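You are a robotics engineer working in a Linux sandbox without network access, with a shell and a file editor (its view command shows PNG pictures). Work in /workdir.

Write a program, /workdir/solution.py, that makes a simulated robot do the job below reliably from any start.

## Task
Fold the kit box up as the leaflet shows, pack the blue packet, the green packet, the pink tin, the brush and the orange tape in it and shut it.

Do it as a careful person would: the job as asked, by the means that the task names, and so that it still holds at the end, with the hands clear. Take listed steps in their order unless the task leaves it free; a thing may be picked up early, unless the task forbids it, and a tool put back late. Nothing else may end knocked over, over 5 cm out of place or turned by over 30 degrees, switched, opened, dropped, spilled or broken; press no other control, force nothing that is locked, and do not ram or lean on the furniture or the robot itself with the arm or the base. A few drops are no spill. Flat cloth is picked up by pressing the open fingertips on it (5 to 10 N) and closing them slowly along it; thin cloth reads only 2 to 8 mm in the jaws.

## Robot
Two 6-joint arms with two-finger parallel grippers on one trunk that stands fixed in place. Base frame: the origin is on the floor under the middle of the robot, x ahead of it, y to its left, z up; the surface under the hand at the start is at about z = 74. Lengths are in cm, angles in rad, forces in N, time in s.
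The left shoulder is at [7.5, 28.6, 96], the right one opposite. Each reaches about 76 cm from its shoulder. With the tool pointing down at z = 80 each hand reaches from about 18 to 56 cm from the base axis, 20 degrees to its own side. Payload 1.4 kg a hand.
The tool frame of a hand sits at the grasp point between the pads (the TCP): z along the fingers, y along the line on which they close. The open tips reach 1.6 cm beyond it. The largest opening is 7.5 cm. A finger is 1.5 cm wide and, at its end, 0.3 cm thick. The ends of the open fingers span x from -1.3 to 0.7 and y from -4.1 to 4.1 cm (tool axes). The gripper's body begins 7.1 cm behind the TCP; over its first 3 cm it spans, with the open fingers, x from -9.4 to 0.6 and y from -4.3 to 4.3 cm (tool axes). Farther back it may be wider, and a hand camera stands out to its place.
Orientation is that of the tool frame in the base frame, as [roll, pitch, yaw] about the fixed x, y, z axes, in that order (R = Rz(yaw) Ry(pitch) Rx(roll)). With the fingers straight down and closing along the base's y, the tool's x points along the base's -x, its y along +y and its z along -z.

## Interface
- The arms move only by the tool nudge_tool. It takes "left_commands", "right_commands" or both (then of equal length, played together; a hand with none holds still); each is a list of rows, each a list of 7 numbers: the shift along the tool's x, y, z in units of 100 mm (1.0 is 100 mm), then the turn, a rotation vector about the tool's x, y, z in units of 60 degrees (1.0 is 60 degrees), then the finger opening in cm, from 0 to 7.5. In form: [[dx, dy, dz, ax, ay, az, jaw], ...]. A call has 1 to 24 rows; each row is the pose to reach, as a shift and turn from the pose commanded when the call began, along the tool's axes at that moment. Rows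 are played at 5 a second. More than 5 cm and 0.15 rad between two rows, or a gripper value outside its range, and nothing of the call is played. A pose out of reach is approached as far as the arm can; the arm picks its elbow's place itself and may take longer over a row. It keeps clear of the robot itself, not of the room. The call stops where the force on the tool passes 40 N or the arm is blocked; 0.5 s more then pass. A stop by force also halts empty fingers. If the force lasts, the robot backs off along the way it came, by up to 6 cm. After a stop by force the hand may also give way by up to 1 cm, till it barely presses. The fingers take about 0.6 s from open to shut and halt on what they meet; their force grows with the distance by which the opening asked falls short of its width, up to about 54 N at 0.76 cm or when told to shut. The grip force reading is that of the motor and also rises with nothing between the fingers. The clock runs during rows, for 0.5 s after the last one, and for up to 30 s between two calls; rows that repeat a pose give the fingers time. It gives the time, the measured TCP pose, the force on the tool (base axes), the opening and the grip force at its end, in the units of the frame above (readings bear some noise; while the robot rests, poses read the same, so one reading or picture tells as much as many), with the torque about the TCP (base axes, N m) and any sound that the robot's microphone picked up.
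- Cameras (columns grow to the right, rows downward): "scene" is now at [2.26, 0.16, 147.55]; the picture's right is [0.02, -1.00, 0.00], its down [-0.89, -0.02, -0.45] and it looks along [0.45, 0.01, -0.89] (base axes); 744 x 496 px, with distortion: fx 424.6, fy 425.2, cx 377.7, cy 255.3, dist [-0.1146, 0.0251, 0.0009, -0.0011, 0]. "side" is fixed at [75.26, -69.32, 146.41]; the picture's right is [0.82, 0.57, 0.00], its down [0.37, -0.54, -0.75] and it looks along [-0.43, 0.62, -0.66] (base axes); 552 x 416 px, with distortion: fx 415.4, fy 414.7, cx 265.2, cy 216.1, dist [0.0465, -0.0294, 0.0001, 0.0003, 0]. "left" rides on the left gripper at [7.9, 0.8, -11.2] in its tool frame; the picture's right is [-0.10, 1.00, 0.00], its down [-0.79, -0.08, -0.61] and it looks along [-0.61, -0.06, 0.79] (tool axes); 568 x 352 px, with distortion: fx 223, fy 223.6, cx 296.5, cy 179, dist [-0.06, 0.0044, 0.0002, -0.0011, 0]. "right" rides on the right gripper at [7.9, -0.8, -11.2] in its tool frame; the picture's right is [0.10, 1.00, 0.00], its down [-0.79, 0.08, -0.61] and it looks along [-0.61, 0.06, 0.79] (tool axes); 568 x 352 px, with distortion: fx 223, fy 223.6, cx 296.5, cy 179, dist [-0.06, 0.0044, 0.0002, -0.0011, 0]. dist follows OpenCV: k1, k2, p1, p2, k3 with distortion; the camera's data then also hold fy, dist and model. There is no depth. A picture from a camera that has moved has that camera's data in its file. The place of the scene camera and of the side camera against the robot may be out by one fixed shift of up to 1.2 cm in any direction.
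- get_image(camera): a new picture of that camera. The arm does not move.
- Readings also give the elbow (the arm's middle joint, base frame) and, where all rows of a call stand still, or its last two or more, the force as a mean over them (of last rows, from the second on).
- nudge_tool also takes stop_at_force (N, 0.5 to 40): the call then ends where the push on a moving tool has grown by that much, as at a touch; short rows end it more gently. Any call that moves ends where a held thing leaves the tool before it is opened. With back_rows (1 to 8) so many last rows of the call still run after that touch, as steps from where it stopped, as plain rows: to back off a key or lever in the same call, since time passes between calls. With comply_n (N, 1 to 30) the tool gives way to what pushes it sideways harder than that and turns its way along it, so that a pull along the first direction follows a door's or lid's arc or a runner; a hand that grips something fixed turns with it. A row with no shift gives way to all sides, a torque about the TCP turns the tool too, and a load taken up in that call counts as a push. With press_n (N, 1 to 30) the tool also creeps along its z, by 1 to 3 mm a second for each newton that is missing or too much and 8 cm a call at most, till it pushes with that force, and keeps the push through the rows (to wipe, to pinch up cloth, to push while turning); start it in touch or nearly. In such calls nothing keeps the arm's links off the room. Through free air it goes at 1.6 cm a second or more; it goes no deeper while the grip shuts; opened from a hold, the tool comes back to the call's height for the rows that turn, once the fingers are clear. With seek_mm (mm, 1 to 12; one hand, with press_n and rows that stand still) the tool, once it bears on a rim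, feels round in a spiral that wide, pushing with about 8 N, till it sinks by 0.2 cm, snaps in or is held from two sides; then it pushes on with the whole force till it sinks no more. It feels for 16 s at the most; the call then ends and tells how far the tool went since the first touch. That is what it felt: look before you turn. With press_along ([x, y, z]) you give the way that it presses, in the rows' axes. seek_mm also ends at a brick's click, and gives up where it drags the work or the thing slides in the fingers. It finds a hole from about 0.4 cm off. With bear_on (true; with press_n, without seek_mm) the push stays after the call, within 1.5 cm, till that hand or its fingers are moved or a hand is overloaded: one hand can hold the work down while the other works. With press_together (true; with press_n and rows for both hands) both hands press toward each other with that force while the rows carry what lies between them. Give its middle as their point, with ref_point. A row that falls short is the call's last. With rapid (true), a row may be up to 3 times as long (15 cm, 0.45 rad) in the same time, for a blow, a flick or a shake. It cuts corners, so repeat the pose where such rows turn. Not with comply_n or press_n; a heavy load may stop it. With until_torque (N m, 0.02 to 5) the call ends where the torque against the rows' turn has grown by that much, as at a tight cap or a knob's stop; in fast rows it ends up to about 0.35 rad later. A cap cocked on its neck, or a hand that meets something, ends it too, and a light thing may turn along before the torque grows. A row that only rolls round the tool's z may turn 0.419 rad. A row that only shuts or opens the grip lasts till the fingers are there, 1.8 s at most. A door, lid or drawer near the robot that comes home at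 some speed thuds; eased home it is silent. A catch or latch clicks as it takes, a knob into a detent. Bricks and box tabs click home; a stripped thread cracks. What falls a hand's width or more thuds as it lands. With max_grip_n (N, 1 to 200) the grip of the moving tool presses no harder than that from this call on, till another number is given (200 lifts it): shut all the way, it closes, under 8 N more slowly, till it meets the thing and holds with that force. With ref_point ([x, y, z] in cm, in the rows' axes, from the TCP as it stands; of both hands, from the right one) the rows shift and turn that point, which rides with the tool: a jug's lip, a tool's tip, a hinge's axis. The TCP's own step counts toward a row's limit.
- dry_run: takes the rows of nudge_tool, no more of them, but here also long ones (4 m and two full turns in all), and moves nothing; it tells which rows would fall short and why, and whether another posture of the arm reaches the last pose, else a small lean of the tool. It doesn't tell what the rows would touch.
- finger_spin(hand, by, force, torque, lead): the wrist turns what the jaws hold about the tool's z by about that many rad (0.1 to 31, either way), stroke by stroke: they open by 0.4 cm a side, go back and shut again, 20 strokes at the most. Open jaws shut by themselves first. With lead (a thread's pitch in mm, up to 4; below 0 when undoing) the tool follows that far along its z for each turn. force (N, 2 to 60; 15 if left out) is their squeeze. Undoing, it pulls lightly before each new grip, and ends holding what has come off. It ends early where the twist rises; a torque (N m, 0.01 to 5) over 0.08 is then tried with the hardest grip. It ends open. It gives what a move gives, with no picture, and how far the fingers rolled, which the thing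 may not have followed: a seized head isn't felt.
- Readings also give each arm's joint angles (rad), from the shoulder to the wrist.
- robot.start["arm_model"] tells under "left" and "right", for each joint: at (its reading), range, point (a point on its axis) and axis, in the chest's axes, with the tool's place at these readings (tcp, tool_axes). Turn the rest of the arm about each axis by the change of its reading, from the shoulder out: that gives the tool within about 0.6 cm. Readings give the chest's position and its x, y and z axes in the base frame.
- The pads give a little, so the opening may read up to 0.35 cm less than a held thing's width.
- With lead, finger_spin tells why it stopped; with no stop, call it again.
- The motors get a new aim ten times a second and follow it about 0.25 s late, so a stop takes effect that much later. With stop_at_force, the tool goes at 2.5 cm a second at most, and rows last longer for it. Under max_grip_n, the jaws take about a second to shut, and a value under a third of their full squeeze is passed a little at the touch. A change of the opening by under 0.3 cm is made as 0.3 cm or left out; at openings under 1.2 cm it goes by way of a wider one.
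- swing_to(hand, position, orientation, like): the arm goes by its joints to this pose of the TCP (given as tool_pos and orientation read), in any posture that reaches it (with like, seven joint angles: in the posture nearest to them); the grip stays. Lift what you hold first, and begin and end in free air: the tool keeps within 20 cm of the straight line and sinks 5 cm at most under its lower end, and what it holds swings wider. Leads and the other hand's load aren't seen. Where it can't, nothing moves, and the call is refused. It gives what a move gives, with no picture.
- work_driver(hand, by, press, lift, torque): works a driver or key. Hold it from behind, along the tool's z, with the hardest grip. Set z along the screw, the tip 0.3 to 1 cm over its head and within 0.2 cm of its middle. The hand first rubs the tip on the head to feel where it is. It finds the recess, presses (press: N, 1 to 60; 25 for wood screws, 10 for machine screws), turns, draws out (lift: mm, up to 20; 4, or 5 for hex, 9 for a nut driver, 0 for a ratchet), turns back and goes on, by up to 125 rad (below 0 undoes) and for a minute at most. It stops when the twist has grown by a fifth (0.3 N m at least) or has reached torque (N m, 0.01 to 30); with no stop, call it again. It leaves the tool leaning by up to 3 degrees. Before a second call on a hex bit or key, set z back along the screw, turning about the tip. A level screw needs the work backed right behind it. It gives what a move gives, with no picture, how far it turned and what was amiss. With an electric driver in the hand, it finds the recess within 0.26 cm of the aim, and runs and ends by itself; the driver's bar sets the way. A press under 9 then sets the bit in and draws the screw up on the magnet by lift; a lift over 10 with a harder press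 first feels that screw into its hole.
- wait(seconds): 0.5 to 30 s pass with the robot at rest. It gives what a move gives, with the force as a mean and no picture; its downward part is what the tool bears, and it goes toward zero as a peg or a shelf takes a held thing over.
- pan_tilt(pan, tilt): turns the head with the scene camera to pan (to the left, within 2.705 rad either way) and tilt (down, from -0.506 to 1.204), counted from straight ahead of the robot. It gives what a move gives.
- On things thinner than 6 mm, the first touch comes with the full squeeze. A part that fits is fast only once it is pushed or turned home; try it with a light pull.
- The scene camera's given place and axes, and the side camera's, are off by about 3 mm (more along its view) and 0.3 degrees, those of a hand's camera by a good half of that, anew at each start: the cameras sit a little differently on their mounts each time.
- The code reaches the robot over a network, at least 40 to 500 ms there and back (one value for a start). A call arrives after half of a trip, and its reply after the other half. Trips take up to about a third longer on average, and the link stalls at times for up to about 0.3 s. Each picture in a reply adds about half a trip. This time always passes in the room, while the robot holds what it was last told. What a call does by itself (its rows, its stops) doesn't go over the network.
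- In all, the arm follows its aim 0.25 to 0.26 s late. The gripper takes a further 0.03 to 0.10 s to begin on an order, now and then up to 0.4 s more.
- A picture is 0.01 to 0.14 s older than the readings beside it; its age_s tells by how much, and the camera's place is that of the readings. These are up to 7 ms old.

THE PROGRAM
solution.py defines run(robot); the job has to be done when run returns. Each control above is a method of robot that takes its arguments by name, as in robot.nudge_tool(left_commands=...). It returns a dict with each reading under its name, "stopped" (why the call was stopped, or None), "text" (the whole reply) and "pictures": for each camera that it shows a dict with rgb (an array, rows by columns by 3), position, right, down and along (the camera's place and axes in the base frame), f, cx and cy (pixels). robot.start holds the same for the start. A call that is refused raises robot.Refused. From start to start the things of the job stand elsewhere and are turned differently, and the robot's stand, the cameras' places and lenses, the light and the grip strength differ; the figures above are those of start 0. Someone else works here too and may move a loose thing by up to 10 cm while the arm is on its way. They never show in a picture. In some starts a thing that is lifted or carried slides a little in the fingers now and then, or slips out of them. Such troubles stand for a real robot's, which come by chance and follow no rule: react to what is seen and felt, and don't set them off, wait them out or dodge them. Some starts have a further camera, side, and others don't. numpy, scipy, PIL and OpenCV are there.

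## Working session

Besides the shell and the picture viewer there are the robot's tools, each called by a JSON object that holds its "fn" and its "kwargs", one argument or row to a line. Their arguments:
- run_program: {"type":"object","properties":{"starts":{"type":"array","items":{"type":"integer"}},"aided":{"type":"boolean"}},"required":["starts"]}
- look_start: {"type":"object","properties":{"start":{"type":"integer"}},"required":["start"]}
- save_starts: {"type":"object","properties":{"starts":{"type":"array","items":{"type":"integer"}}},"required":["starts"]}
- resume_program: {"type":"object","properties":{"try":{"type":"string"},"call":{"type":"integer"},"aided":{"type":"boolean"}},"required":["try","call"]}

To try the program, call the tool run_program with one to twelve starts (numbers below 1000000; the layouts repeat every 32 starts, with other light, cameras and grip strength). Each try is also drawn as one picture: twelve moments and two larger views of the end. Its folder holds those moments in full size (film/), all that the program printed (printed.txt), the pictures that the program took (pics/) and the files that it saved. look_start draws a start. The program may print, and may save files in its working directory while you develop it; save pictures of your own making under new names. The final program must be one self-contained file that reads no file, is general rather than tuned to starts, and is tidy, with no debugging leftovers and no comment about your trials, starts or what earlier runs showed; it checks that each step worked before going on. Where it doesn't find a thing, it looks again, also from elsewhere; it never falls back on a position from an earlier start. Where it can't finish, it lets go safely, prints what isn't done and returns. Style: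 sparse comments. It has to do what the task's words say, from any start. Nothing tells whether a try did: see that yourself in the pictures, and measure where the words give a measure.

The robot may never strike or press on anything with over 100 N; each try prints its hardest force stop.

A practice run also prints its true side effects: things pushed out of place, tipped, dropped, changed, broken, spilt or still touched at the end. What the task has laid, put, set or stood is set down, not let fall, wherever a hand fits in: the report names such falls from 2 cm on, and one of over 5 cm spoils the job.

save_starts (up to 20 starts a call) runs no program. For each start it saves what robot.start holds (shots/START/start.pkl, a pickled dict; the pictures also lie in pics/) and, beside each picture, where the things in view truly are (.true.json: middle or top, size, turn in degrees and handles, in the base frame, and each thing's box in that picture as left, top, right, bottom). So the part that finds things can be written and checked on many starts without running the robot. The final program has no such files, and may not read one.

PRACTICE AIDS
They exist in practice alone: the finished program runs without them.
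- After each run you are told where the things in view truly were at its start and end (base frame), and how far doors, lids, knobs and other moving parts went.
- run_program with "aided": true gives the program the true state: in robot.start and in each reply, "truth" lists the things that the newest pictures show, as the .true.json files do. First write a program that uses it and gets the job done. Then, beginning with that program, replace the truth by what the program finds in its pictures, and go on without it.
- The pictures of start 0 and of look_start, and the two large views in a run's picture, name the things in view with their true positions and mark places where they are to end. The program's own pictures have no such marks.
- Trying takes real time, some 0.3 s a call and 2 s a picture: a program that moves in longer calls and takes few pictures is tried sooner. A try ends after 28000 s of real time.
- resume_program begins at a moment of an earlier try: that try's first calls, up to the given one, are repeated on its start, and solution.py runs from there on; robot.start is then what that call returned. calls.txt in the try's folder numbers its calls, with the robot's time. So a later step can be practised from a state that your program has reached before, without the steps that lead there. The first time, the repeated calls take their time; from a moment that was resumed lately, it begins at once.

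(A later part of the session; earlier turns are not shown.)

```bash
cd /workdir; cat src/g_strokes.py src/h_fold.py
```

```text
# ---------------------------------------------------------------- strokes, in the box frame

CREASE = 35.                                             # N cm that a long crease resists with
SPAN = {'side': 7., 'wing': 3.5, 'flap': 5., 'inne': 2.4}


def free_edge(box, name):
    """The middle of a panel's free edge, and the panel's slope against the table in degrees."""
    panel, (R, t) = PANELS[name], panel_frames(box.angle)[name]
    out = R @ panel.out
    return R @ (panel.crease + panel.length * panel.out) + t, np.arctan2(out[2], out @ panel.out) / DEG


def rolled(panel, roll, rock, flip):
    """The tool with its pads along a crease: rolled about it from upright, and rocked in the pads' plane."""
    return spin(panel.axis, roll * DEG) @ spin(panel.out, rock * DEG) @ frame(-EZ, along(flip, panel.axis))


def stations(name, coarse):
    span = SPAN[name[:4]]
    return np.linspace(-span, span, 3 if coarse else 5), (1, -1), np.arange(-36, 37, 12 if coarse else 6)


def pinch_stroke(box, name, coarse=False, held=None):
    """One fingertip presses down beside the crease, the other takes the panel's edge up as the hand rolls."""
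    panel, (edge, slope) = PANELS[name], free_edge(box, name)
    t, flip, rock = grid(*stations(name, coarse))
    jaw = min(7.5, (edge - panel.crease) @ panel.out + 2.4)
    held = held or jaw - 1
    foot = vec(*edge[:2], CARD) + along(t, panel.axis) + (.45 - jaw) * panel.out

    def at(roll, opening, press, moment, lift=0.):
        R = rolled(panel, roll, rock, flip)
        corner = turned(R, along(.65 * np.clip(-8 * R[:, 2, 0], -1, 1), EX) + along(flip * (opening / 2 + .2), EY))
        return key(foot - corner + lift * EZ, R, opening, -press * EZ, moment * panel.axis - cross(corner, press * EZ))

    press = 21 if slope < 6 else 17
    keys = [at(-3.5, jaw, 0, 0, 6), at(-3.5, jaw, 0, 0, 1), at(-3.5, jaw, 0, 0), at(-3.5, jaw, press, -.3 * press * jaw),
            at(0, held, press, 5), at(12, held, press, CREASE), at(22, held, 17, CREASE + 5), at(32, held - .2, 13, CREASE + 5)]
    return Stroke(keys, cost=abs(t) / 100 + abs(rock) / 40)


def capture_keys(box, name, t, flip, rock, lean):
    """Waypoints that bring a raised panel between the pads; and how deep it then lies."""
    panel, (edge, slope) = PANELS[name], free_edge(box, name)
    R, tilt = rolled(panel, -lean, rock, flip), spin(panel.axis, -lean * DEG)
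    corner = .65 * abs(np.sin(rock * DEG))
    hover = .45 * (edge[2] > 1.7)
    depth = np.minimum(3., (edge[2] - hover - .3 * np.sin(lean * DEG)) / np.cos(lean * DEG) - corner)
    skew_angle = np.clip(90 - lean - slope, -20, 65)
    jaw = np.minimum(7.5, (depth + corner) * np.tan(abs(skew_angle) * DEG) + 2.4)
    outer = edge + along(t, panel.axis) - along(depth, tilt @ EZ)
    touch = -3. * EZ * (not hover)

    def at(opening, gap, force=0 * EZ, lift=0.):
        return key(outer + gap * panel.out - along(opening / 2, tilt @ panel.out) + along(lift, EZ), R, opening, force)

    return [at(jaw, 1.1, lift=depth + 2.5), at(jaw, 1.1, touch), at(jaw, -.2, touch), at(jaw - 1.8, -.2, touch)], depth, skew_angle


def capture_cost(depth, skew_angle, rock):
    return np.exp((skew_angle - 46) / 6) + np.exp((1.1 - depth) * 2.5) + abs(rock) / 60


def roll_stroke(box, name, coarse=False):
    """Take a panel by its faces and roll it far over, so that it springs back to about upright."""
    panel, slope = PANELS[name], free_edge(box, name)[1]
    leans = np.minimum(coarse[:1] if coarse else (0, 8, 16, 24, 32, 40), max(0., 88 - slope))
    t, flip, rock, lean, top = grid(*stations(name, coarse), leans, (28,) if name == 'flap' else coarse[1:] if coarse else (30, 40, 48, 55, 61))
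    keys, depth, skew_angle = capture_keys(box, name, t, flip, rock, lean)

    def at(roll, lift, load=1., jaw=0., back=0.):
        out = spin(panel.axis, roll * DEG) @ EZ
        offset = along(panel.length - depth + back, out) + lift * EZ
        force = -3 * load * EZ
        return key(panel.crease + along(t, panel.axis) + offset, rolled(panel, roll, rock, flip), jaw, force,
                   load * CREASE * panel.axis - cross(offset, force))

    keys += [at(-lean, .6, .8), at(top / 3 - lean / 2, .6), at(top * .7, .4), at(top, 0), at(top / 2, .2, .5),
             at(0 * top, .2, 0), at(0 * top, .2, 0, 3.), at(0 * top, 0, 0, 3., depth + 1.5)]
    risk = capture_cost(depth, skew_angle, rock)
    return Stroke(keys, risk + (top.max() - top) / 4, risk=risk, top=top + 90)


def flatten_stroke(box, name, coarse=False):
    """The back of the shut fingers bears on an upright panel's edge and lays it flat onto its parent."""
    panel, start = PANELS[name], box.angle[name]
    t, flip, rock = grid(*stations(name, coarse))

    def at(angle, down, inward, gap=0., lift=0.):
        Q = rotv(panel.axis * angle * DEG)
        if angle < 110:
            tip = Q @ (panel.length * panel.out - CARD / 2 * EZ) + .6 * panel.out - .9 * EZ
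        else:
            tip = Q @ ((panel.length - .9) * panel.out - CARD / 2 * EZ) + .3 * panel.out
        tip = panel.crease + tip + along(t, panel.axis) + along(lift + .5 * abs(np.sin(rock * DEG)), EZ) + gap * panel.out
        return key(tip, rolled(panel, 0, rock, flip), 0., -down * EZ - inward * panel.out)

    most = 20 if 'side' in name else 13
    keys = [at(start, 0, 0, 1, 5), at(start, 0, 0, 1), at(start, 0, 0), at(95, .3, 1.2), at(115, 1.2, 2.5), at(135, 4, 3.5),
            at(147, .65 * most, 4), at(160, most, 3), at(175, most, 2), at(150, 5, 1.5), at(115, 1, 1), at(88, 0, 0), at(88, 0, 0, .5, 5)]
    return Stroke(keys[::2] if coarse else keys, cost=abs(t) / 100 + abs(rock) / 30)


def folding_strokes(box, name):
    """Coarse versions of what it takes to stand a panel up."""
    def at(angle):
        later = Box(box.pose)
        later.angle = {**box.angle, name: max(angle, box.angle[name])}
        return later
    first = [pinch_stroke(box, name, True), roll_stroke(at(24), name, (20, 30))] if box.angle[name] < 45 else []
    return first + [roll_stroke(at(60), name, (8, 58))]


def ear_stroke(box, name, coarse=False):
    """Take an ear of an upright side from above and turn it in."""
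    panel, start = PANELS[name], box.angle[name]
    outward = np.sign(panel.crease[0]) * EX
    reach, flip, rock, end = grid((3.9, 4.5), (1, -1), (-14, -7, 0, 7, 14), [162 if start > -10 else 100] if coarse else (65, 100, 130, 150, 162, 170))

    def at(angle, side=88., jaw=0., lift=0.):
        R, t = panel_frames({**box.angle, panel.parent: side})[panel.parent]
        Q = R @ spin(panel.axis, (angle + 0 * reach) * DEG)
        tip = R @ panel.crease + t + turned(Q, along(reach, panel.out)) + (lift + .5) * EZ
        return key(tip, Q @ spin(EZ, rock * DEG) @ frame(-outward, along(flip, panel.out)), jaw)

    side = (box.angle[panel.parent] + 88) / 2
    keys = [at(start, side, 4., 5.), at(start, side, 4.)] + [at(start + (end - start) * k / 4) for k in range(5)]
    rest = np.maximum(sprung(end), start)
    keys += [at((end + rest) / 2), at(rest, 94), at(rest, 92, 2.5), at(rest, 92, 2.5, 5.)]
    return Stroke(keys, abs(rock) / 30 + (170 - end) / 8 + 4.5 - reach, panel.out[1], top=end)


def hold_stroke(box, press, near):
    """Press the shut fingers on a panel that lies flat."""
    frames = panel_frames(box.angle)
    spots = [(u, v, CARD) for name, vs in (('front', [-12]), ('base', [-5, 0, 3, 5.5]), ('back', [11.7]), ('lid', [17, 22]))
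             for v in vs for u in (-5, 0, 5) if frames[name][0][2, 2] > .995]
    spots, R = np.array(spots), leanings(30, 15, 12)
    i, j = (a.astype(int) for a in grid(range(len(spots)), range(len(R))))
    tip, R = spots[i], R[j]
    keys = [key(tip + 7 * EZ, R), key(tip + EZ, R), key(tip, R, 0, -press * EZ)]
    return Stroke(keys, cost=norm(tip - near) / 10 + 4 * (1 + R[:, 2, 2]) + (abs(tip[:, 1]) > 9) * press / 8)


def wall_point(front, slope, reach):
    """A point on the inner wall's outer face, given the front wall's and the inner wall's slopes."""
    def direction(angle):
        return vec(0, -np.cos(angle * DEG), np.sin(angle * DEG))
    return (PANELS['front'].crease + 5.05 * direction(front) + .7 * direction((front + slope) / 2) + reach * direction(slope)
            + CARD / 2 * direction(slope - 90))


def raise_stroke(box, coarse=False):
    """Take the inner wall by its faces and stand the front wall up with it."""
    panel = PANELS['inner']
    t, flip, rock, lean = grid(*stations('inner', coarse), (35,) if coarse else (10, 20, 30, 38, 45))
    keys, depth, skew_angle = capture_keys(box, 'inner', t, flip, rock, lean)

    def at(front, slope, force, jaw=0., back=0.):
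        slope = slope + 0 * t
        tip = np.array([wall_point(f, s, panel.length - d + b) for f, s, d, b in np.broadcast(front, slope, depth, back)])
        return key(tip + along(t, panel.axis), rolled(panel, slope - 90, rock, flip), jaw, force, .5 * CREASE * panel.axis * (jaw == 0))

    first = np.maximum(box.angle['front'], (90 - lean) / 2.2)
    keys += [at(first, 90 - lean, -1.5 * EZ), at(62, 92, vec(0, 1.5, -1.5)), at(92, 125, vec(0, 3.5, -2)),
             at(55, 78, 0 * EZ), at(55, 78, 0 * EZ, 3.), at(55, 78, 0 * EZ, 3., depth + 1.5)]
    risk = capture_cost(depth, skew_angle, rock)
    return Stroke(keys, risk, -1, risk=risk)


def tuck_stroke(box, coarse=False):
    """One fingertip rolls the inner wall over the ears while the other backs the front wall; then both squeeze."""
    panel, front, slope = PANELS['inner'], box.angle['front'], free_edge(box, 'inner')[1]
    t, flip, rock = grid((-1.5, 0, 1.5), (1, -1), np.arange(-24, 25, 12 if coarse else 6))

    def at(front, slope, lean, inward=0., down=0., gap=0., lift=0.):
        tip = wall_point(front, slope, 4.1)
        normal = vec(0, np.sin(slope * DEG), np.cos(slope * DEG))
        closing = vec(0, np.cos(lean * DEG), np.sin(lean * DEG))
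        jaw = 5.2 if slope < 170 else (tip[1] + 9.3 + 3 * np.cos(front * DEG)) / closing[1]
        middle = tip - gap * normal - (jaw / 2 + .15 * (slope < 200)) * closing + lift * EZ
        force = vec(0, inward, -down)
        return key(middle + along(t, panel.axis), rolled(panel, -lean, rock, flip), jaw, force, cross(tip - middle, force))

    keys = [at(front, slope, 28, gap=2, lift=5), at(front, slope, 28, gap=2), at(front, slope, 28)]
    keys += [at(front + (84 - front) * k, slope + (max(150, slope) - slope) * k, 28 - 6 * k, 2.5 * k ** .5, 4 * k ** 3) for k in (.25, .5, .75, 1)]
    keys += [at(*row) for row in ((86, 175, 18, 0, 7), (87, 195, 16, -1, 9), (88, 215, 12, 0, 9), (89, 235, 7, 1, 7), (90, 252, 3, 1, 4))]
    end = key(vec(0, -8.8, 1.4) + along(t, panel.axis), rolled(panel, 0 * t, rock, flip), 0.)
    keys += [end, key(end[0] + 7 * EZ, end[1], 2.6)]
    return Stroke(keys, abs(t) / 5 + abs(rock) / 20, -1)


def handle_keys(box, name, coarse=False):
    """Alternatives for taking an upright wall from above."""
    panel = PANELS[name]
    t, flip, rock = grid(np.linspace(-5, 5, 3), (1, -1), np.arange(-30, 31, 15))
    slope = 90. if name == 'front' else (box.angle[name] + 88) / 2
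    out = spin(panel.axis, slope * DEG) @ panel.out
    return panel.crease + along(t, panel.axis) + 2.8 * out - (name == 'front') * .35 * panel.out, rolled(panel, slope - 90, rock, flip), rock


def heading(slope):
    return along(np.cos(slope * DEG), EY) + along(np.sin(slope * DEG), EZ)


def lid_point(back, slope, reach, inward=0., across=0.):
    """A point so far along the lid from its hinge and so far from its middle plane."""
    return (PANELS['back'].crease + 5.05 * heading(back) + along(reach, heading(slope)) + along(inward, heading(slope + 90))
            + along(across, EX))


def lid_end(box):
    return lid_point(box.angle['back'], box.angle['back'] + box.angle['lid'], 17.35)


def scoop(lean, turn=0.):
    """The tool leans back from the lid, with the fingers' straight edge toward it."""
    return spin(EX, -lean * DEG) @ spin(EZ, turn * DEG) @ frame(-EZ, -EY)


def lift_stroke(box):
    """Take a wing lightly, so that it can turn between the pads, and lift the lid with it."""
    side, reach, first, last, top = grid((1, -1), (7.5, 9.5), (-15, 0), (0, 10, 20, 30), (66, 76, 86))
    back, slope = box.angle['back'], box.angle['back'] + box.angle['lid']
    tilt = side * (np.where(side > 0, box.angle['wing+'], box.angle['wing-']) - 90)

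    def at(share, load=0., jaw=0., away=0.):
        angle = slope + (top - slope) * share
        R = spin(EX, (first + (last - first) * share) * DEG) @ frame(-EZ, EY)
        tip = lid_point(back + .9 * (angle - slope), angle, reach, 2.2, 9.7 * side - 2.2 * np.sin(tilt * DEG))
        return key(tip - away * R[:, :, 2], R, jaw, load * (lid_point(0, angle, .8, 1) - lid_point(0, angle, 0)))

    keys = [at(0, 0, 3., 5), at(0, 0, 3.), at(0)] + [at(k, 2 + 1.5 * k) for k in (.2, .4, .6, .8, 1)]
    keys += [at(.7, 1), at(.4), at(.4, 0, 3.), at(.4, 0, 3., 6)]
    return Stroke(keys, (86 - top) / 8 + np.exp((top - last - 62) / 4) + abs(first) / 30, 1, top=top)


def push_stroke(box):
    """The shut fingers reach under the lid's end and push it over, till it is two thirds shut."""
    t, first_lean, last_turn, last_lean = grid((-5, 0, 5), (25, 32, 40), (-80, -55, -30, 0, 30, 55, 80), (15, 25, 35))
    first = vec(box.angle['back'], box.angle['lid'])
    upright = vec(118, 0) + max(29, first[1]) * vec(-1, 1)
    depth = np.clip((lid_end(box)[2] - 1.8) / np.cos(first_lean * DEG), 1.5, 3.5)

    def at(back, lid, push=0., down=0., gap=0., lift=0.):
        slope = back + lid
        share = np.clip((slope - 45) / 100, 0, 1)
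        lean = first_lean + (last_lean - first_lean) * share
        deep = depth + (5.5 - depth) * min(1., 1.5 * share) + max(0., slope - 118) / 10
        R = scoop(lean, last_turn * share)
        under = lid_point(back, slope, 17.35, -.15, t) + along(deep, R[:, :, 2])
        corner = np.where((slope < 90 - lean)[:, None], under, lid_point(back, slope, 17.35 - deep, -.15, t))
        tip = corner - along(.65 * np.clip(4 * R[:, :, 0] @ heading(slope + 90), -1, 1), R[:, :, 0])
        inward = -heading(slope) * np.clip((115 - slope) / 30, 0, 3) * (push > 0)
        return key(tip + gap * EY + lift * EZ, R, 0., push * heading(slope + 90) + inward - down * EZ)

    keys = [at(*first, gap=5, lift=6), at(*first, gap=5), at(*first, .1)]
    keys += [at(*(first + (upright - first) * k), 1.5 + k) for k in (.2, .4, .6, .8, 1)] + [at(*upright, 2.4)]
    keys += [at(89, 46, 2.5, .5), at(89, 58, 2.5, 1), at(89, 58, gap=5, lift=4)]
    return Stroke(keys, abs(t) / 20 + abs(last_turn) / 120 + (40 - first_lean) / 15 + (35 - last_lean) / 60, 1)


def clasp_stroke(box):
    """In step with the push: hold the front wall, then lean out of the flap's way, still backing the wall, and leave."""
    t, flip, rock = grid((-5, 0, 5), (1, -1), np.arange(-20, 21, 10))
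    R = rolled(PANELS['front'], 0 * t, rock, flip)
    tip = vec(0, -8.8, 2.8) + along(t, EX)
    keys = [key(tip + 6 * EZ, R, 3.), key(tip, R, 3.), key(tip, R)] + [key(tip, R, 0, -12 * EZ, -50 * EX)] * 5
< truncated lines 271-350 >
...n = np.minimum(margin, self.room.footing(tip, tool, jaw, force))
                k = margin > -3
                balls = covering(tip[k], tool[k], jaw[k], forearm[k])
                margin[k] = np.minimum(margin[k], np.minimum(2 * plate_gap(balls) - .8, self.room.gap(balls)).min(1, initial=9))
                best = np.maximum(best, margin.max(1))
            worst = np.minimum(worst, best)
        return worst

    def contents(self):
        return [name for name, pose in self.room.items.items() if (abs(self.box.local(pose * vec(1, 1, 0))[:2]) < (10, 9)).all()]

    def handles(self):
        return [n for n in ('side+', 'side-', 'front') if self.box.angle[n] > 55 and (n != 'front' or self.tucked)]

    def suit(self, *strokes):
        """Slide the box to where the strokes can be played, unless they can where it is."""
        for attempt in range(3):
            here = self.ease(strokes, self.box.pose[None])[0]
            if here > .6 - .3 * attempt:
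                return
            steps = np.array(grid(np.arange(-12, 13, 2), np.arange(-9, 10, 3), np.arange(-24, 25, 8) * DEG if self.handles() else [0])).T
            poses, rims = self.box.pose + steps, self.box.rims()
            room = np.array([self.room.fit(self.box.world(rims, pose), pose, self.contents()) for pose in poses])
            way = norm(steps * vec(1, 1, 20))
            keep = np.argsort(way + 1e3 * (room < min(0., room[way.argmin()])))[:(room >= min(0., room[way.argmin()])).sum()][:260]
            ease = self.ease(strokes, poses[keep])
            astray = np.hypot(poses[keep, 1] + 2 * np.cos(poses[keep, 2]), 20 * wrap(poses[keep, 2], np.pi))
            i = (np.exp(1.5 - ease) + way[keep] / 16 + astray / 20 + .5 * np.exp(-room[keep])).argmin()
            if ease[i] < here + .3:
                return
            self.release()
            self.slide(poses[keep[i]])

    def slide(self, goal):
        start, (R1, t1) = self.box.pose.copy(), placement(goal)

        def stroke():
            R0, t0 = placement(self.box.pose)
            if self.handles():
                tip, R, rock = (np.concatenate(a) for a in zip(*[handle_keys(self.box, n) for n in self.handles()]))
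                jaw, shut, cost, press, drag = 4., 0., abs(rock) / 30, 0 * EZ, 0 * EZ
            else:
                tools = leanings(20, 20, 8)
                u, v, j = grid((-4, 0, 4), (2, 7), range(len(tools)))
                tip, R = np.c_[u, v, 0 * u + CARD], tools[j.astype(int)]
                jaw = shut = 6.
                cost, press = 30 * abs(R[:, 2, 1]) + abs(u) / 4 + abs(v - 7) / 5, -6 * EZ
                drag = 3.3 * R0.T @ unit(t1 - t0 + 1e-6)
            end, Q = (tip @ R1.T + t1 - t0) @ R0, R0.T @ R1 @ R
            return Stroke([key(tip + 6 * EZ, R, jaw), key(tip, R, jaw), key(tip, R, shut, press + drag), key(end, Q, shut, press + drag),
                           key(end, Q, shut, press), key(end, Q, jaw), key(end + 6 * EZ, Q, jaw)], cost)

        plan, keys = self.approach(stroke, skip=['side+', 'side-', 'front ear+', 'front ear-'] + family('front') if self.handles() else NAMES)
        self.move(plan.arm, keys[:2])
        if self.handles() and self.grip(plan.arm, 0) < .08:
            raise Trouble('missed the wall')
        self.move(plan.arm, keys[2:], step=1.5)
        for name in self.contents():
            del self.room.items[name]
        self.box.pose = np.array(goal)
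        self.look(plan.hand, 4)
        self.log('slide', plan, start, goal)

    def pinch(self, name, squeeze):
        self.release()
        plan, keys = self.approach(lambda: pinch_stroke(self.box, name), family(name))
        arm = plan.arm
        self.move(arm, keys[:2])
        self.move(arm, keys[2:4], step=1.)
        held = self.grip(arm, 0, squeeze, hold=3)
        if held > keys[3][2] - 2.2:
            rolling = [key(tip, R, 0, force, moment) for tip, R, jaw, force, moment in
                       self.again(plan, pinch_stroke(self.box, name, held=held + .1))[4:]]
            self.move(arm, rolling, step=1.5)
        end = arm.width
        tip, R = arm.planned()
        self.move(arm, [key(tip, R, 0, -4 * EZ)], hold=0)
        self.grip(arm, 7.5)
        self.move(arm, [key(tip + 2.5 * EZ, R, 7.5), key(keys[0][0] + EZ, keys[0][1], 7.5)])
        if name == 'inner':
            self.expect('top', self.box.angle['top'] + 3, 4)
        self.expect(name, self.box.angle[name] + (1.5 if name == 'inner' else 10), 4 if name == 'inner' else 9)
        self.look(plan.hand)
        self.log('pinch', plan, name, held, end)

    def capture(self, arm, keys):
        self.move(arm, keys[:2])
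        self.move(arm, keys[2:4], step=1.)
        self.grip(arm, 0)
        self.move(arm, keys[4:5], step=1.)
        if arm.width < .08:
            raise Trouble('the panel is not between the fingers')

    def roll(self, name, plan):
        plan, keys = self.approach(lambda: roll_stroke(self.box, name), family(name), plan)
        self.capture(plan.arm, keys)
        self.move(plan.arm, keys[5:8], step=1.5)
        held = plan.arm.width
        self.move(plan.arm, keys[8:])
        self.expect(name, max(self.box.angle[name], sprung(plan.stroke.top[0])))
        self.look(plan.hand)
        self.log('roll', plan, name, plan.stroke.top, held)

    def flatten(self, name):
        self.suit(flatten_stroke(self.box, name, True))
        plan, keys = self.held(lambda: flatten_stroke(self.box, name), family(name), 16, PANELS[name].crease * EY)
        self.move(plan.arm, keys[:2])
        self.move(plan.arm, keys[2:9], step=1.)
        self.move(plan.arm, keys[9:])
        for each in family(name):
            self.expect(each, *((89, 5) if each == name else (-20, 20)))
        self.look(plan.hand)
        self.log('flatten', plan, name)

    def persist(self, what, done, step, tries, names=()):
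        """Repeat a step until it shows as done."""
        self.failures = []
        for attempt in range(tries):
            if done():
                return
            try:
                step(attempt)
            except (Trouble, self.robot.Refused) as trouble:
                print(f'{what}: {trouble}')
                self.failures += [self.last] * bool(self.last)
                for arm in sorted(self.arms.values(), key=lambda arm: arm.jaw + arm.width, reverse=True):
                    self.withdraw(arm)
                self.doubt.update(dict.fromkeys(names, 20.))
                self.review()
                self.log('review', None)
        if not done():
            raise Trouble(what + ' is not done')

    def fold(self, name, enough=74):
        def step(attempt):
            self.suit(*folding_strokes(self.box, name))
            plan = self.plan(roll_stroke(self.box, name), family(name)) if self.box.angle[name] > 6 else None
            if plan and plan.margin > -.3 and (plan.stroke.risk[0] < 3 or self.box.angle[name] > 30):
                self.roll(name, plan)
            else:
                self.pinch(name, SQUEEZES[attempt % 3])
        self.persist('folding the ' + name, lambda: self.box.angle[name] > enough, step, 12, [name])

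    def partners(self, make, skip, hold, around=(), paired=False):
        """The plans for a stroke and for holding the box with the other hand meanwhile."""
        pairs = []
        for hand in HANDS:
            work = self.plan(make(), skip, hands=[hand])
            if work.margin > -.6:
                pairs.append((work, self.plan(hold(), around, work.balls(), [OTHER[hand]], paired)))
                if pairs[-1][1].margin < 1:
                    work = self.plan(make(), skip, pairs[-1][1].balls(), [hand], paired)
                    pairs.append((work, self.plan(hold(), around, work.balls(), [OTHER[hand]], paired)))
        pairs = [p for p in pairs if min(p[0].margin, p[1].margin) > -.6]
        if not pairs:
            raise Trouble('no postures for both hands')
        return min(pairs, key=lambda p: p[0].score + p[1].score)

    def bring(self, plan, make):
        """Like approach, but the other hand stays where it is."""
        if plan.margin < -.6:
            raise Trouble('no posture for the stroke')
        self.last = plan
        self.travel(plan.arm, plan.keys[0])
        self.look(plan.hand)
        return plan, self.again(plan, make())

    def held(self, make, skip, press, near):
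        """Press the box down with one hand and bring the other to the start of a stroke."""
        def hold():
            return hold_stroke(self.box, press, near)
        work, holder = self.partners(make, skip, hold)
        if holder.arm.force[2] > 1 - press or arm_gap(work.balls(), holder.arm.balls()).min() < 3:
            self.release()
            holder, keys = self.approach(hold, (), holder, work.balls(), [holder.hand])
            self.move(holder.arm, keys)
        return self.bring(work, make)

    def release(self):
        for arm in self.arms.values():
            if arm.force[2] < -1 and arm.jaw == 0 and arm.planned()[0][2] < TABLE + 4:
                tip, R = arm.planned()
                if arm.width > .08:
                    self.move(arm, [key(tip, R)])
                    self.grip(arm, 3.)
                self.move(arm, [key(tip, R, arm.jaw), key(vec(*tip[:2], TABLE + 7.5), R, arm.jaw)])

    def fold_ear(self, name, enough=79):
        def step(attempt):
            if self.ease([ear_stroke(self.box, name, True)], self.box.pose[None])[0] < 0:
                self.suit(ear_stroke(self.box, name, True))
            plan, keys = self.held(lambda: ear_stroke(self.box, name), family(PANELS[name].parent), 9, -1.2 * PANELS[name].crease[1] * EY)
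            self.move(plan.arm, keys[:2])
            if self.grip(plan.arm, 0) < .08:
                raise Trouble('missed the ear')
            self.move(plan.arm, keys[2:7])
            held = plan.arm.width
            self.move(plan.arm, keys[7:])
            self.expect(name, max(self.box.angle[name], sprung(plan.stroke.top[0])))
            self.look(plan.hand)
            self.log('ear', plan, name, plan.stroke.top, held)
        self.persist('folding the ' + name, lambda: self.box.angle[name] > enough, step, 6, [name])

    def raise_front(self):
        plan, keys = self.held(lambda: raise_stroke(self.box), family('front'), 16, 8 * EY)
        self.capture(plan.arm, keys)
        self.move(plan.arm, keys[5:7], step=1.5)
        self.move(plan.arm, keys[7:])
        for name, angle, doubt in (('front', 38, 15), ('top', 16, 8), ('inner', 7, 8)):
            self.expect(name, max(self.box.angle[name], angle), doubt)
        self.look(plan.hand)
        self.log('raise', plan)

    def tuck(self):
        plan, keys = self.held(lambda: tuck_stroke(self.box), family('front') + ['front ear+', 'front ear-'], 16, 8 * EY)
        arm, bias, (u, v, w) = plan.arm, 0., placement(self.box.pose)[0].T
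        self.move(arm, keys[:2])
        self.move(arm, keys[2:5])
        for tip, *rest in keys[5:7]:
            for again in range(3):
                self.move(arm, [key(tip + bias * v, *rest)], step=1.)
                miss = (tip - arm.pose()[0]) @ v
                if abs(miss) < .2:
                    break
                bias = np.clip(bias + miss, -1.5, 1.5)
        self.heard = ''
        self.move(arm, [key(tip + bias * v, *rest) for tip, *rest in keys[7:13]], step=1., hold=6, max_grip_n=200)
        tip, R = arm.pose()[0], keys[12][1]
        self.log('tuck', plan, bias, self.box.local(tip), arm.width, arm.squeeze)
        for rocking in range(6):
            if arm.width < 1.15:
                break
            self.move(arm, [key(tip, R, 0, up * EZ, moment * u) for moment, up in ((110, 3), (-90, -5), (0, 0))], step=.5)
            self.log('rock', plan, arm.width)
        foot = keys[12][0]
        for squeeze in (9, 12, 7, 15):
            if 'click' in self.heard or arm.width > 1.5:
                break
            self.move(arm, [key(arm.pose()[0], R)])
            self.grip(arm, 1.7)
            self.move(arm, [key(foot + 1.8 * EZ, R, 1.7)])
            self.grip(arm, 0, squeeze, hold=5)
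            self.move(arm, [key(foot, R, 0, -(4 + 1.5 * squeeze) * EZ)], step=1., hold=4)
            self.log('stroke', plan, squeeze, arm.width, self.box.local(arm.pose()[0]), arm.felt())
        self.move(arm, [key(arm.pose()[0], R)])
        self.grip(arm, arm.width + 1.8)
        self.move(arm, [key(foot + 7 * EZ, R, arm.jaw)])
        clicked = 'click' in self.heard
        for name, latched, loose in (('front', 90, 45), ('top', 80, 50), ('inner', 100, 33)):
            self.expect(name, *((latched, 6) if clicked else (loose, 20)))
        self.look(plan.hand)
        self.tucked = self.box.angle['front'] > 78 and free_edge(self.box, 'inner')[0][2] < 1.5
        self.log('tucked', plan, clicked, self.tucked)
        if self.tucked:
            for name in family('front') + SIDES + EARS[2:]:
                self.expect(name, {'top': 80., 'inner': 100.}.get(name, 90.), FIXED)

    def fold_front(self):
        def step(attempt):
            if self.box.angle['front'] > 30:
                return self.tuck()
            plan = self.plan(raise_stroke(self.box), family('front')) if free_edge(self.box, 'inner')[1] > 9 else None
            if plan and plan.margin > -.3 and plan.stroke.risk[0] < 3:
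                return self.raise_front()
            self.pinch('inner', SQUEEZES[attempt % 3])
        self.persist('rolling the front wall over', lambda: self.tucked, step, 12, family('front'))
        self.release()

    def crease(self, name):
        """Stand a panel up and press its crease, so that it stays upright."""
        def step(attempt):
            self.fold(name, 60 if name in WINGS else 70)
            self.flatten(name)
            self.pressed.add(name)
        self.persist('creasing the ' + name, lambda: name in self.pressed and self.box.angle[name] > 82, step, 4, family(name))

    def fold_up(self):
        def easiest(names):
            return sorted(names, key=lambda name: -self.ease(folding_strokes(self.box, name), self.box.pose[None])[0])

        def sides():
            for name in easiest(SIDES):
                self.fold(name, 70)

        def flat():
            for name in SIDES:
                self.crease(name)

        def ears():
            self.persist('lifting the inner wall', lambda: free_edge(self.box, 'inner')[1] > 11, lambda k: self.pinch('inner', SQUEEZES[k % 3]), 9)
            self.suit(*[ear_stroke(self.box, name, True) for name in EARS])
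            for name in EARS:
                self.fold_ear(name)

        def flaps():
            for name in easiest(WINGS):
                self.fold(name, 60)
            self.fold('flap', 48)

        def wings():
            for name in WINGS:
                self.crease(name)
            self.release()

        return [('sides', sides), ('flat', flat), ('ears', ears), ('front', self.fold_front), ('flaps', flaps), ('wings', wings)]
```

```bash
cd /workdir; sed -n 265,310p src/g_strokes.py; sed -n 1,48p src/h_fold.py; cat src/f_eyes.py
```

```text
def clasp_stroke(box):
    """In step with the push: hold the front wall, then lean out of the flap's way, still backing the wall, and leave."""
    t, flip, rock = grid((-5, 0, 5), (1, -1), np.arange(-20, 21, 10))
    R = rolled(PANELS['front'], 0 * t, rock, flip)
    tip = vec(0, -8.8, 2.8) + along(t, EX)
    keys = [key(tip + 6 * EZ, R, 3.), key(tip, R, 3.), key(tip, R)] + [key(tip, R, 0, -12 * EZ, -50 * EX)] * 5
    lean = spin(EX, 30 * DEG)
    tip, R = vec(0, -9.1, 3.3) + along(t, EX) + 1.05 * lean @ EY, lean @ R
    keys += [key(tip, R, 2.1)] * 2 + [key(tip + 4 * lean @ EZ - EY, R, 2.1), key(tip + 5 * EZ - 7 * EY, R, 2.1)]
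    return Stroke(keys, abs(t) / 15 + abs(rock) / 20, -1)


def cap_stroke(start, flap):
    """The open fingers straddle the lid's end: one bends the flap in behind the front wall, the other presses the lid home."""
    t, flip, rock, jaw = grid((-5, 0, 5), (1, -1), np.arange(-24, 25, 8), (4.4, 5.))
    rest, reach, taken = min(flap, 90.), 3.15, max(64., start + 2)

    def astride(touch, end, lean, force, lift):
        middle = touch + along(end * jaw / 2, heading(lean)) + along(.65 * abs(np.sin(rock * DEG)) + lift, EZ)
        return key(middle + along(t, EX), rolled(PANELS['front'], -lean, rock, flip), jaw, force, cross(touch - middle, force))

    def bending(lid, flap, down=2., lift=0.):
        slope, normal = 88 + lid, heading(178 + lid + flap)
        lean = np.arcsin(reach * np.sin(flap * DEG) / jaw) / DEG + slope - 180
        touch = lid_point(88, slope, 17.35) + reach * heading(slope + flap) - CARD / 2 * normal
        return astride(touch, 1, lean, (flap - rest) * .45 / reach * normal - down * EZ, lift)

    def pressing(lid, lean, down, lift=0.):
        return astride(lid_point(88, 88 + lid, 14, -CARD / 2), -1, lean + 0 * t, -down * EZ, lift)

    keys = [bending(start, rest, 0, 5), bending(start, rest, 0, 2), bending(taken, rest)]
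    keys += [bending(taken + (70 - taken) * k, rest + (108 - rest) * k, 1.) for k in (1 / 3, 2 / 3, 1)] + [bending(76, 106), bending(81, 101)]
    keys += [pressing(86, 12, 6), pressing(92, -5, 16), pressing(92, -5, 0), pressing(92, -5, 0, 7)]
    return Stroke(keys, abs(t) / 15 + abs(rock) / 20, -1)


def prop_stroke():
    """The shut fingers stand on the table against the back wall."""
    t, flip, rock, lean = grid((-4, 0, 4), (1, -1), np.arange(-24, 25, 8), (12, 19))
    R = rolled(PANELS['front'], lean, rock, flip)
    tip = along(t, EX) + 9.7 * EY + along(.65 * abs(np.sin(rock * DEG)), EZ)
    keys = [key(tip + vec(0, 4, 9), R), key(tip + vec(0, 2.5, 1), R), key(tip + .7 * EZ, R), key(tip, R, 0, -18 * EZ)]
    return Stroke(keys + [key(tip, R), key(tip + vec(0, 3, 8), R)], abs(t) / 15 + abs(rock) / 20, 1)

# ---------------------------------------------------------------- folding

SIDES, WINGS, EARS = ['side+', 'side-'], ['wing+', 'wing-'], ['back ear+', 'back ear-', 'front ear+', 'front ear-']
SQUEEZES = 17, 15, 19


class Folder(Eyes):
    """Folds the blank up into an open box."""

    def plan(self, stroke, skip=(), others=None, hands=HANDS, paired=False):
        return self.choose(stroke.moved(*placement(self.box.pose)), self.obstacles(skip), others, hands, paired and others is not None)

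    def approach(self, make, skip=(), plan=None, others=None, hands=HANDS):
        """Go to a stroke's first waypoint and look from there; gives its waypoints as the box then lies."""
        for attempt in range(3):
            plan = plan or self.plan(make(), skip, others, hands)
            if plan.margin < -.6:
                raise Trouble('no posture for the stroke')
            self.begin(plan)
            before = self.box.rims(), self.box.pose.copy()
            self.look(plan.hand)
            if norm(self.box.world(self.box.rims()) - self.box.world(*before)).max() < 1.5:
                return plan, self.again(plan, make())
            plan = None
        raise Trouble('the box keeps moving')

    def again(self, plan, stroke):
        return stroke.moved(*placement(self.box.pose)).keys(plan.index)

    def ease(self, strokes, poses):
        """For each pose of the box: the margin that the best alternative of the hardest stroke has."""
        R, t = spin(EZ, poses[:, 2])[:, None, None], np.c_[poses[:, :2], np.full(len(poses), TABLE)][:, None, None]
        worst = np.full(len(poses), 9.)
        for s in strokes:
            tip, tool, force, best = turned(R, s.tip) + t, R @ s.R, turned(R, s.force), np.full(len(poses), -9.)
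            jaw = np.broadcast_to(s.jaw, tip.shape[:-1])
            for side in {1, -1} - {-np.sign(s.end[0] * np.cos(self.box.pose[2]))}:
                q, spare, forearm = posture(side, tip, tool)
                *aim, twist = strained(tip, tool, force)
                margin = np.minimum.reduce([spare - 1, posture(side, *aim)[1] - 1, (.24 - twist) * 40]).min(2)
                margin = np.minimum(margin, np.minimum(2 * floor_gap(tip, tool, jaw).min(2) + 1, (1.3 - abs(np.diff(q, axis=2)).max((2, 3))) * 6))
                margin = np.minimum(margin, self.room.footing(tip, tool, jaw, force))
                k = margin > -3
                balls = covering(tip[k], tool[k], jaw[k], forearm[k])
                margin[k] = np.minimum(margin[k], np.minimum(2 * plate_gap(balls) - .8, self.room.gap(balls)).min(1, initial=9))
                best = np.maximum(best, margin.max(1))
            worst = np.minimum(worst, best)

# ---------------------------------------------------------------- watching the box

MOUNT = np.r_[[.13] * 3, [.17 * DEG] * 3]
UNKNOWN = np.r_[[DEG] * 6, [.6] * 3, [.3 * DEG] * 3, [2 * DEG] * 6, MOUNT, [2 * DEG] * 6, MOUNT]
UNSTEADY = np.r_[vec(.1, .1, .1, .3, .3, .3) * DEG, MOUNT / 6]
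GROUPS = [['side+'], ['side-'], ['front', 'top', 'inner'], ['back', 'lid'], ['wing+'], ['wing-'], ['flap']] + [[n] for n in NAMES if 'ear' in n]
FIXED = .1                                               # the doubt, in degrees, about a crease that cannot move


class Eyes(Rig):
    """Keeps the box's pose and angles, and the errors of the cameras and joints, fitted to the pictures."""

    def __init__(self, robot):
        super().__init__(robot)
        self.tally = {camera: np.zeros((160, 160)) for camera in CAMERAS}
        self.error, self.spread = np.zeros(36), np.diag(UNKNOWN ** 2)
        self.doubt, self.pressed, self.tucked = dict.fromkeys(PANELS, FIXED), set(), False

    def view(self, camera, reply=None):
        picture = (reply or self.robot.get_image(camera=camera))['pictures'][camera]
        return View(camera, picture, self.arms, self.tally[camera], self.error.reshape(3, 12)[CAMERAS.index(camera)])

    def expect(self, name, angle, doubt=15.):
        self.box.angle[name], self.doubt[name] = angle, doubt

    def probes(self, view):
        """Points that should look like card (1) or not (-1), on the panels whose angles are sure."""
        sure = ~KIN[[self.doubt[name] > (3 if name in ('back', 'lid') else 8) for name in NAMES]].any(0)
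        outline = Outline(view, self.box.pose, self.box.angles(), np.flatnonzero(sure[OWNER])[::2])
        point, normal, free = outline.point[0], outline.normal[0], outline.free[0]
        points = [point[~free][::2]] + [point[free] + k * normal[free] for k in (-.3, -1.2, .3, 1.2)]
        return np.vstack(points), np.repeat((.6, 1, 1, -1, -1), [len(p) for p in points])

    def locate(self, views, shift):
        """Search for the box's pose within about so many cm; gives how well the best one fits."""
        probes = [(view, self.box.local(points), signs) for view in views for points, signs in [self.probes(view)]]
        spread, old = shift * vec(1, 1, .04), self.box.pose

        def score(poses):
            return sum(view.likeness(placed(points, poses), 0) @ signs for view, points, signs in probes) - dot(*[(poses - old) / spread] * 2)

        crowd = old + spread * self.random.normal(size=(int(150 * shift), 3))
        self.box.pose, best = search(score, np.vstack([old, crowd]), spread * .8 / shift ** .5, self.random)
        return best

    def align(self, view):
        """A first guess of the errors of a hand that is not calibrated yet."""
        (points, signs), own = self.probes(view), np.repeat(CAMERAS, 12) == view.camera
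        root = np.linalg.cholesky(self.spread[own][:, own])

        def score(draws):
            twist = draws @ (view.twists @ root).T
            return view.likeness((points - view.C - twist[:, None, :3]) @ rotv(twist[:, 3:]) + view.C, 0) @ signs - dot(draws, draws) / 2

        return own * np.tile(root @ search(score, self.random.normal(size=(600, 12)), .5, self.random, 8)[0], 3)

    def scan(self, views, group, expected):
        """Try other angles for a group of creases; gives how far that changed them."""
        index, doubt = [NAMES.index(name) for name in group], np.array([self.doubt[name] for name in group])
        old, chosen = self.box.angles(), np.flatnonzero(KIN[index[0]][OWNER])[::2]
        low, high = -50 if 'ear' in group[0] else -10 if 'lid' in group else -3, 112

        def score(values):
            angles = np.repeat(old, len(values), 0)
            angles[:, index] = values
            far = dot(*[(values - expected[index]) / np.maximum(doubt, 4)] * 2)
            return (sum(Outline(view, self.box.pose, angles, chosen).support(2 if view.arm else 1) for view in views)
                    - 4 * np.log(1 + far / 2) - 99 * ((values < low) | (values > high)).any(1))

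        if len(group) == 1:
            crowd, rounds = np.arange(low, high, 3.)[:, None], 1
        else:
            draws = self.random.normal(size=(300 if doubt.max() > 5 else 60, len(group)))
            draws[::2] *= 2.5
            crowd, rounds = np.clip(expected[index] + np.maximum(doubt, 3) * draws, low, high), 3
        best = search(score, np.vstack([old[0, index], crowd]), 3., self.random, rounds)[0]
        self.box.angle.update(zip(group, best))
        return abs(best - old[0, index]).max()

    def refine(self, views, angles, guess):
        """Fit everything to the edges; also gives the share of the box's contour that is seen where it should be."""
        n, noise = len(NAMES), np.zeros(12 * len(views))
        x, mean = np.r_[self.box.pose, guess, self.box.angles()[0], noise], np.r_[self.box.pose, self.error, angles, noise]
        doubt = np.maximum(list(self.doubt.values()), np.minimum(abs(self.box.angles()[0] - angles), 10))
        known = np.diag(np.r_[.7, .7, .03, UNKNOWN, doubt, np.tile(UNSTEADY, len(views))] ** -2.)
        known[3:39, 3:39] = np.linalg.inv(self.spread)
        for reach in (5, 4, 3, 2):
            angles, rows = x[None, 39:39 + n], []
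            R, t = (a[0] for a in stacked_frames(x[:3], angles))
            axes, creases = turned(R, [p.axis for p in PANELS.values()]), turned(R, [p.crease for p in PANELS.values()]) + t
            for k, view in enumerate(views):
                lasting, passing = 3 + 12 * CAMERAS.index(view.camera) + np.arange(12), 39 + n + 12 * k + np.arange(12)
                view.place(x[lasting] + x[passing])
                outline = Outline(view, x[:3], angles)
                (offset, clarity), point, normal = outline.offsets(reach + 2 * bool(view.arm)), outline.point[0], outline.normal[0]
                J, contour = np.zeros((len(point), len(x))), outline.free[0] & ~HINGED
                J[:, :3] = np.c_[normal[:, :2], cross(point - vec(*x[:2], 0), normal)[:, 2]]
                J[:, lasting] = J[:, passing] = -np.c_[normal, cross(point - view.C, normal)] @ view.twists
                J[:, 40:39 + n] = (dot(cross(axes, point[:, None] - creases), normal[:, None]) * KIN.T[OWNER])[:, 1:] * DEG
                sigma = np.hypot(outline.scale[0], np.where(contour, .06, .13))
                rows.append((J / sigma[:, None], offset / sigma, clarity, contour))
            J, offset, clarity, contour = (np.concatenate(a) for a in zip(*rows))
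            step = np.zeros(len(x))
            for width in np.maximum(reach / vec(1.5, 2.5, 3.5), 1.2):
                weight = .4 * np.clip(clarity, 0, 1.5) * (clarity > .15) / (1 + ((offset - J @ step) / width) ** 2) ** 2
                total = known + J.T @ (J * weight[:, None])
                step = np.linalg.solve(total, J.T @ (weight * offset) - known @ (x - mean))
            x = x + step
        seen = contour & (abs(clarity) > .3)
        return x, np.linalg.inv(total), ((clarity > .3) & (abs(offset - J @ step) < 2))[seen].sum() / (seen.sum() + 5)

    def fit(self, views, shift, learn=False):
        """Update the box, and if wanted the errors, from pictures; gives whether they agree with the result."""
        pose, angles, guess = self.box.pose, self.box.angles()[0], self.error
        self.locate(views[:1] if learn else views, shift)
        for view in views[1:] if learn else ():
            guess = guess + self.align(view)
        free = [name for name in NAMES if self.doubt[name] > FIXED]
        for again in range(3):
            change = max([self.scan(views, group, angles) for group in GROUPS if set(group) & set(free)], default=0)
            if again and change < 7:
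                break
            x, spread, self.share = self.refine(views, angles, guess)
            self.box.pose = x[:3]
            self.box.angle.update({name: x[39 + NAMES.index(name)] for name in free})
        if self.share < .6:
            self.box.pose, self.box.angle = pose, dict(zip(NAMES, angles))
            return False
        for name in free:
            i = 39 + NAMES.index(name)
            self.expect(name, np.clip(x[i], -55, 115), spread[i, i] ** .5 + FIXED)
        if learn:
            self.error, self.spread = x[3:39], spread[3:39, 3:39]
            for arm, error in zip(self.arms.values(), self.error.reshape(3, 12)[1:, :6]):
                arm.way, arm.offset = arm.way + error - arm.offset, error
        return True

    def glance(self, hand=None, shift=1.5, learn=False):
        """Look with the head and a hand; gives whether the box was made out."""
        self.doubt = {name: np.hypot(doubt, 1.5 * (doubt > FIXED)) for name, doubt in self.doubt.items()}
        self.views = [self.view(camera) for camera in ('scene', hand) if camera]
        if not (self.fit(self.views, shift, learn) or self.fit(self.views, 7, learn)):
            return False
        self.room.items.update(self.room.spot(self.views[0], self.box))
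        return True

    def look(self, hand=None, shift=1.5):
        if not self.glance(hand, shift):
            raise Trouble('the box is not seen where it should be')

    def viewpoint(self, arm, target, tilt=.3, roll=0.):
        """Take a hand to about the target, its camera looking outward from there."""
        shoulder = vec(6, 30 * arm.side, target[2])
        out, (back, up, share) = unit(target - shoulder), grid((0, 3, 6, 10, 15), (0, 3, 7), (1, .5))
        R = rotv(cross(out, EZ) * tilt) @ spin(EZ, roll * share * arm.side) @ frame(-EZ, -out)
        stroke = Stroke([key(target - along(back, out) + along(up, EZ), R, 3.)], (back + up) / 4 - share)
        self.begin(self.choose(stroke, self.obstacles(), hands=[arm.name]))

    def stand_back(self):
        for arm in sorted(self.arms.values(), key=lambda arm: -arm.planned()[0][2]):
            self.park(arm)

    def review(self):
        """Look from wherever it takes to make out the box again."""
        self.stand_back()
        if self.glance(shift=6):
            return
        self.doubt = {name: 20. if doubt > FIXED else doubt for name, doubt in self.doubt.items()}
        for arm in self.arms.values():
            self.viewpoint(arm, vec(self.box.pose[0] - 6, self.box.pose[1] + 10 * arm.side, TABLE + 18))
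            if self.glance(arm.name, 4):
                return

    def find_blank(self):
        self.room.survey(self.view('scene', self.robot.start), self.random)
        self.stand_back()
        for pan, tilt in ((0, 1.07), (0, .9), (.3, 1.07), (-.3, 1.07)):
            self.robot.pan_tilt(pan=pan, tilt=tilt)
            view, guesses = self.view('scene'), []
            for x, y, yaw in zip(*grid([43], (-12, 12), (0, np.pi))):
                self.box = Box((x, y, yaw))
                guesses.append((self.locate([view], 9), tuple(self.box.pose)))
            self.box = Box(max(guesses)[1])
            if self.room.survey(view, self.random) and self.glance(learn=True):
                return
        raise Trouble('the blank and the leaflet are not found')

    def calibrate(self):
        """Both hands look at the flat blank from several sides, which shows the errors of their joints."""
        for arm in self.arms.values():
            good = 0
            for x, y, z, tilt, roll in ((-4, 16, 16, .2, 0), (-6, 13, 12, .3, 1.1), (6, 14, 14, .6, -.9), (-8, 18, 10, 0, -.5),
                                        (-10, -3, 12, .3, .6), (-2, 3, 11, .5, -.4), (-8, 8, 18, .1, .3), (0, 10, 15, .3, -.2)):
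                if good < 6:
                    self.viewpoint(arm, self.box.world(8 * EY) + vec(x, y * arm.side, z), tilt, roll)
                    good += self.glance(arm.name, learn=True)
            if good < 3:
                raise Trouble(f'the {arm.name} camera does not make out the blank')
```

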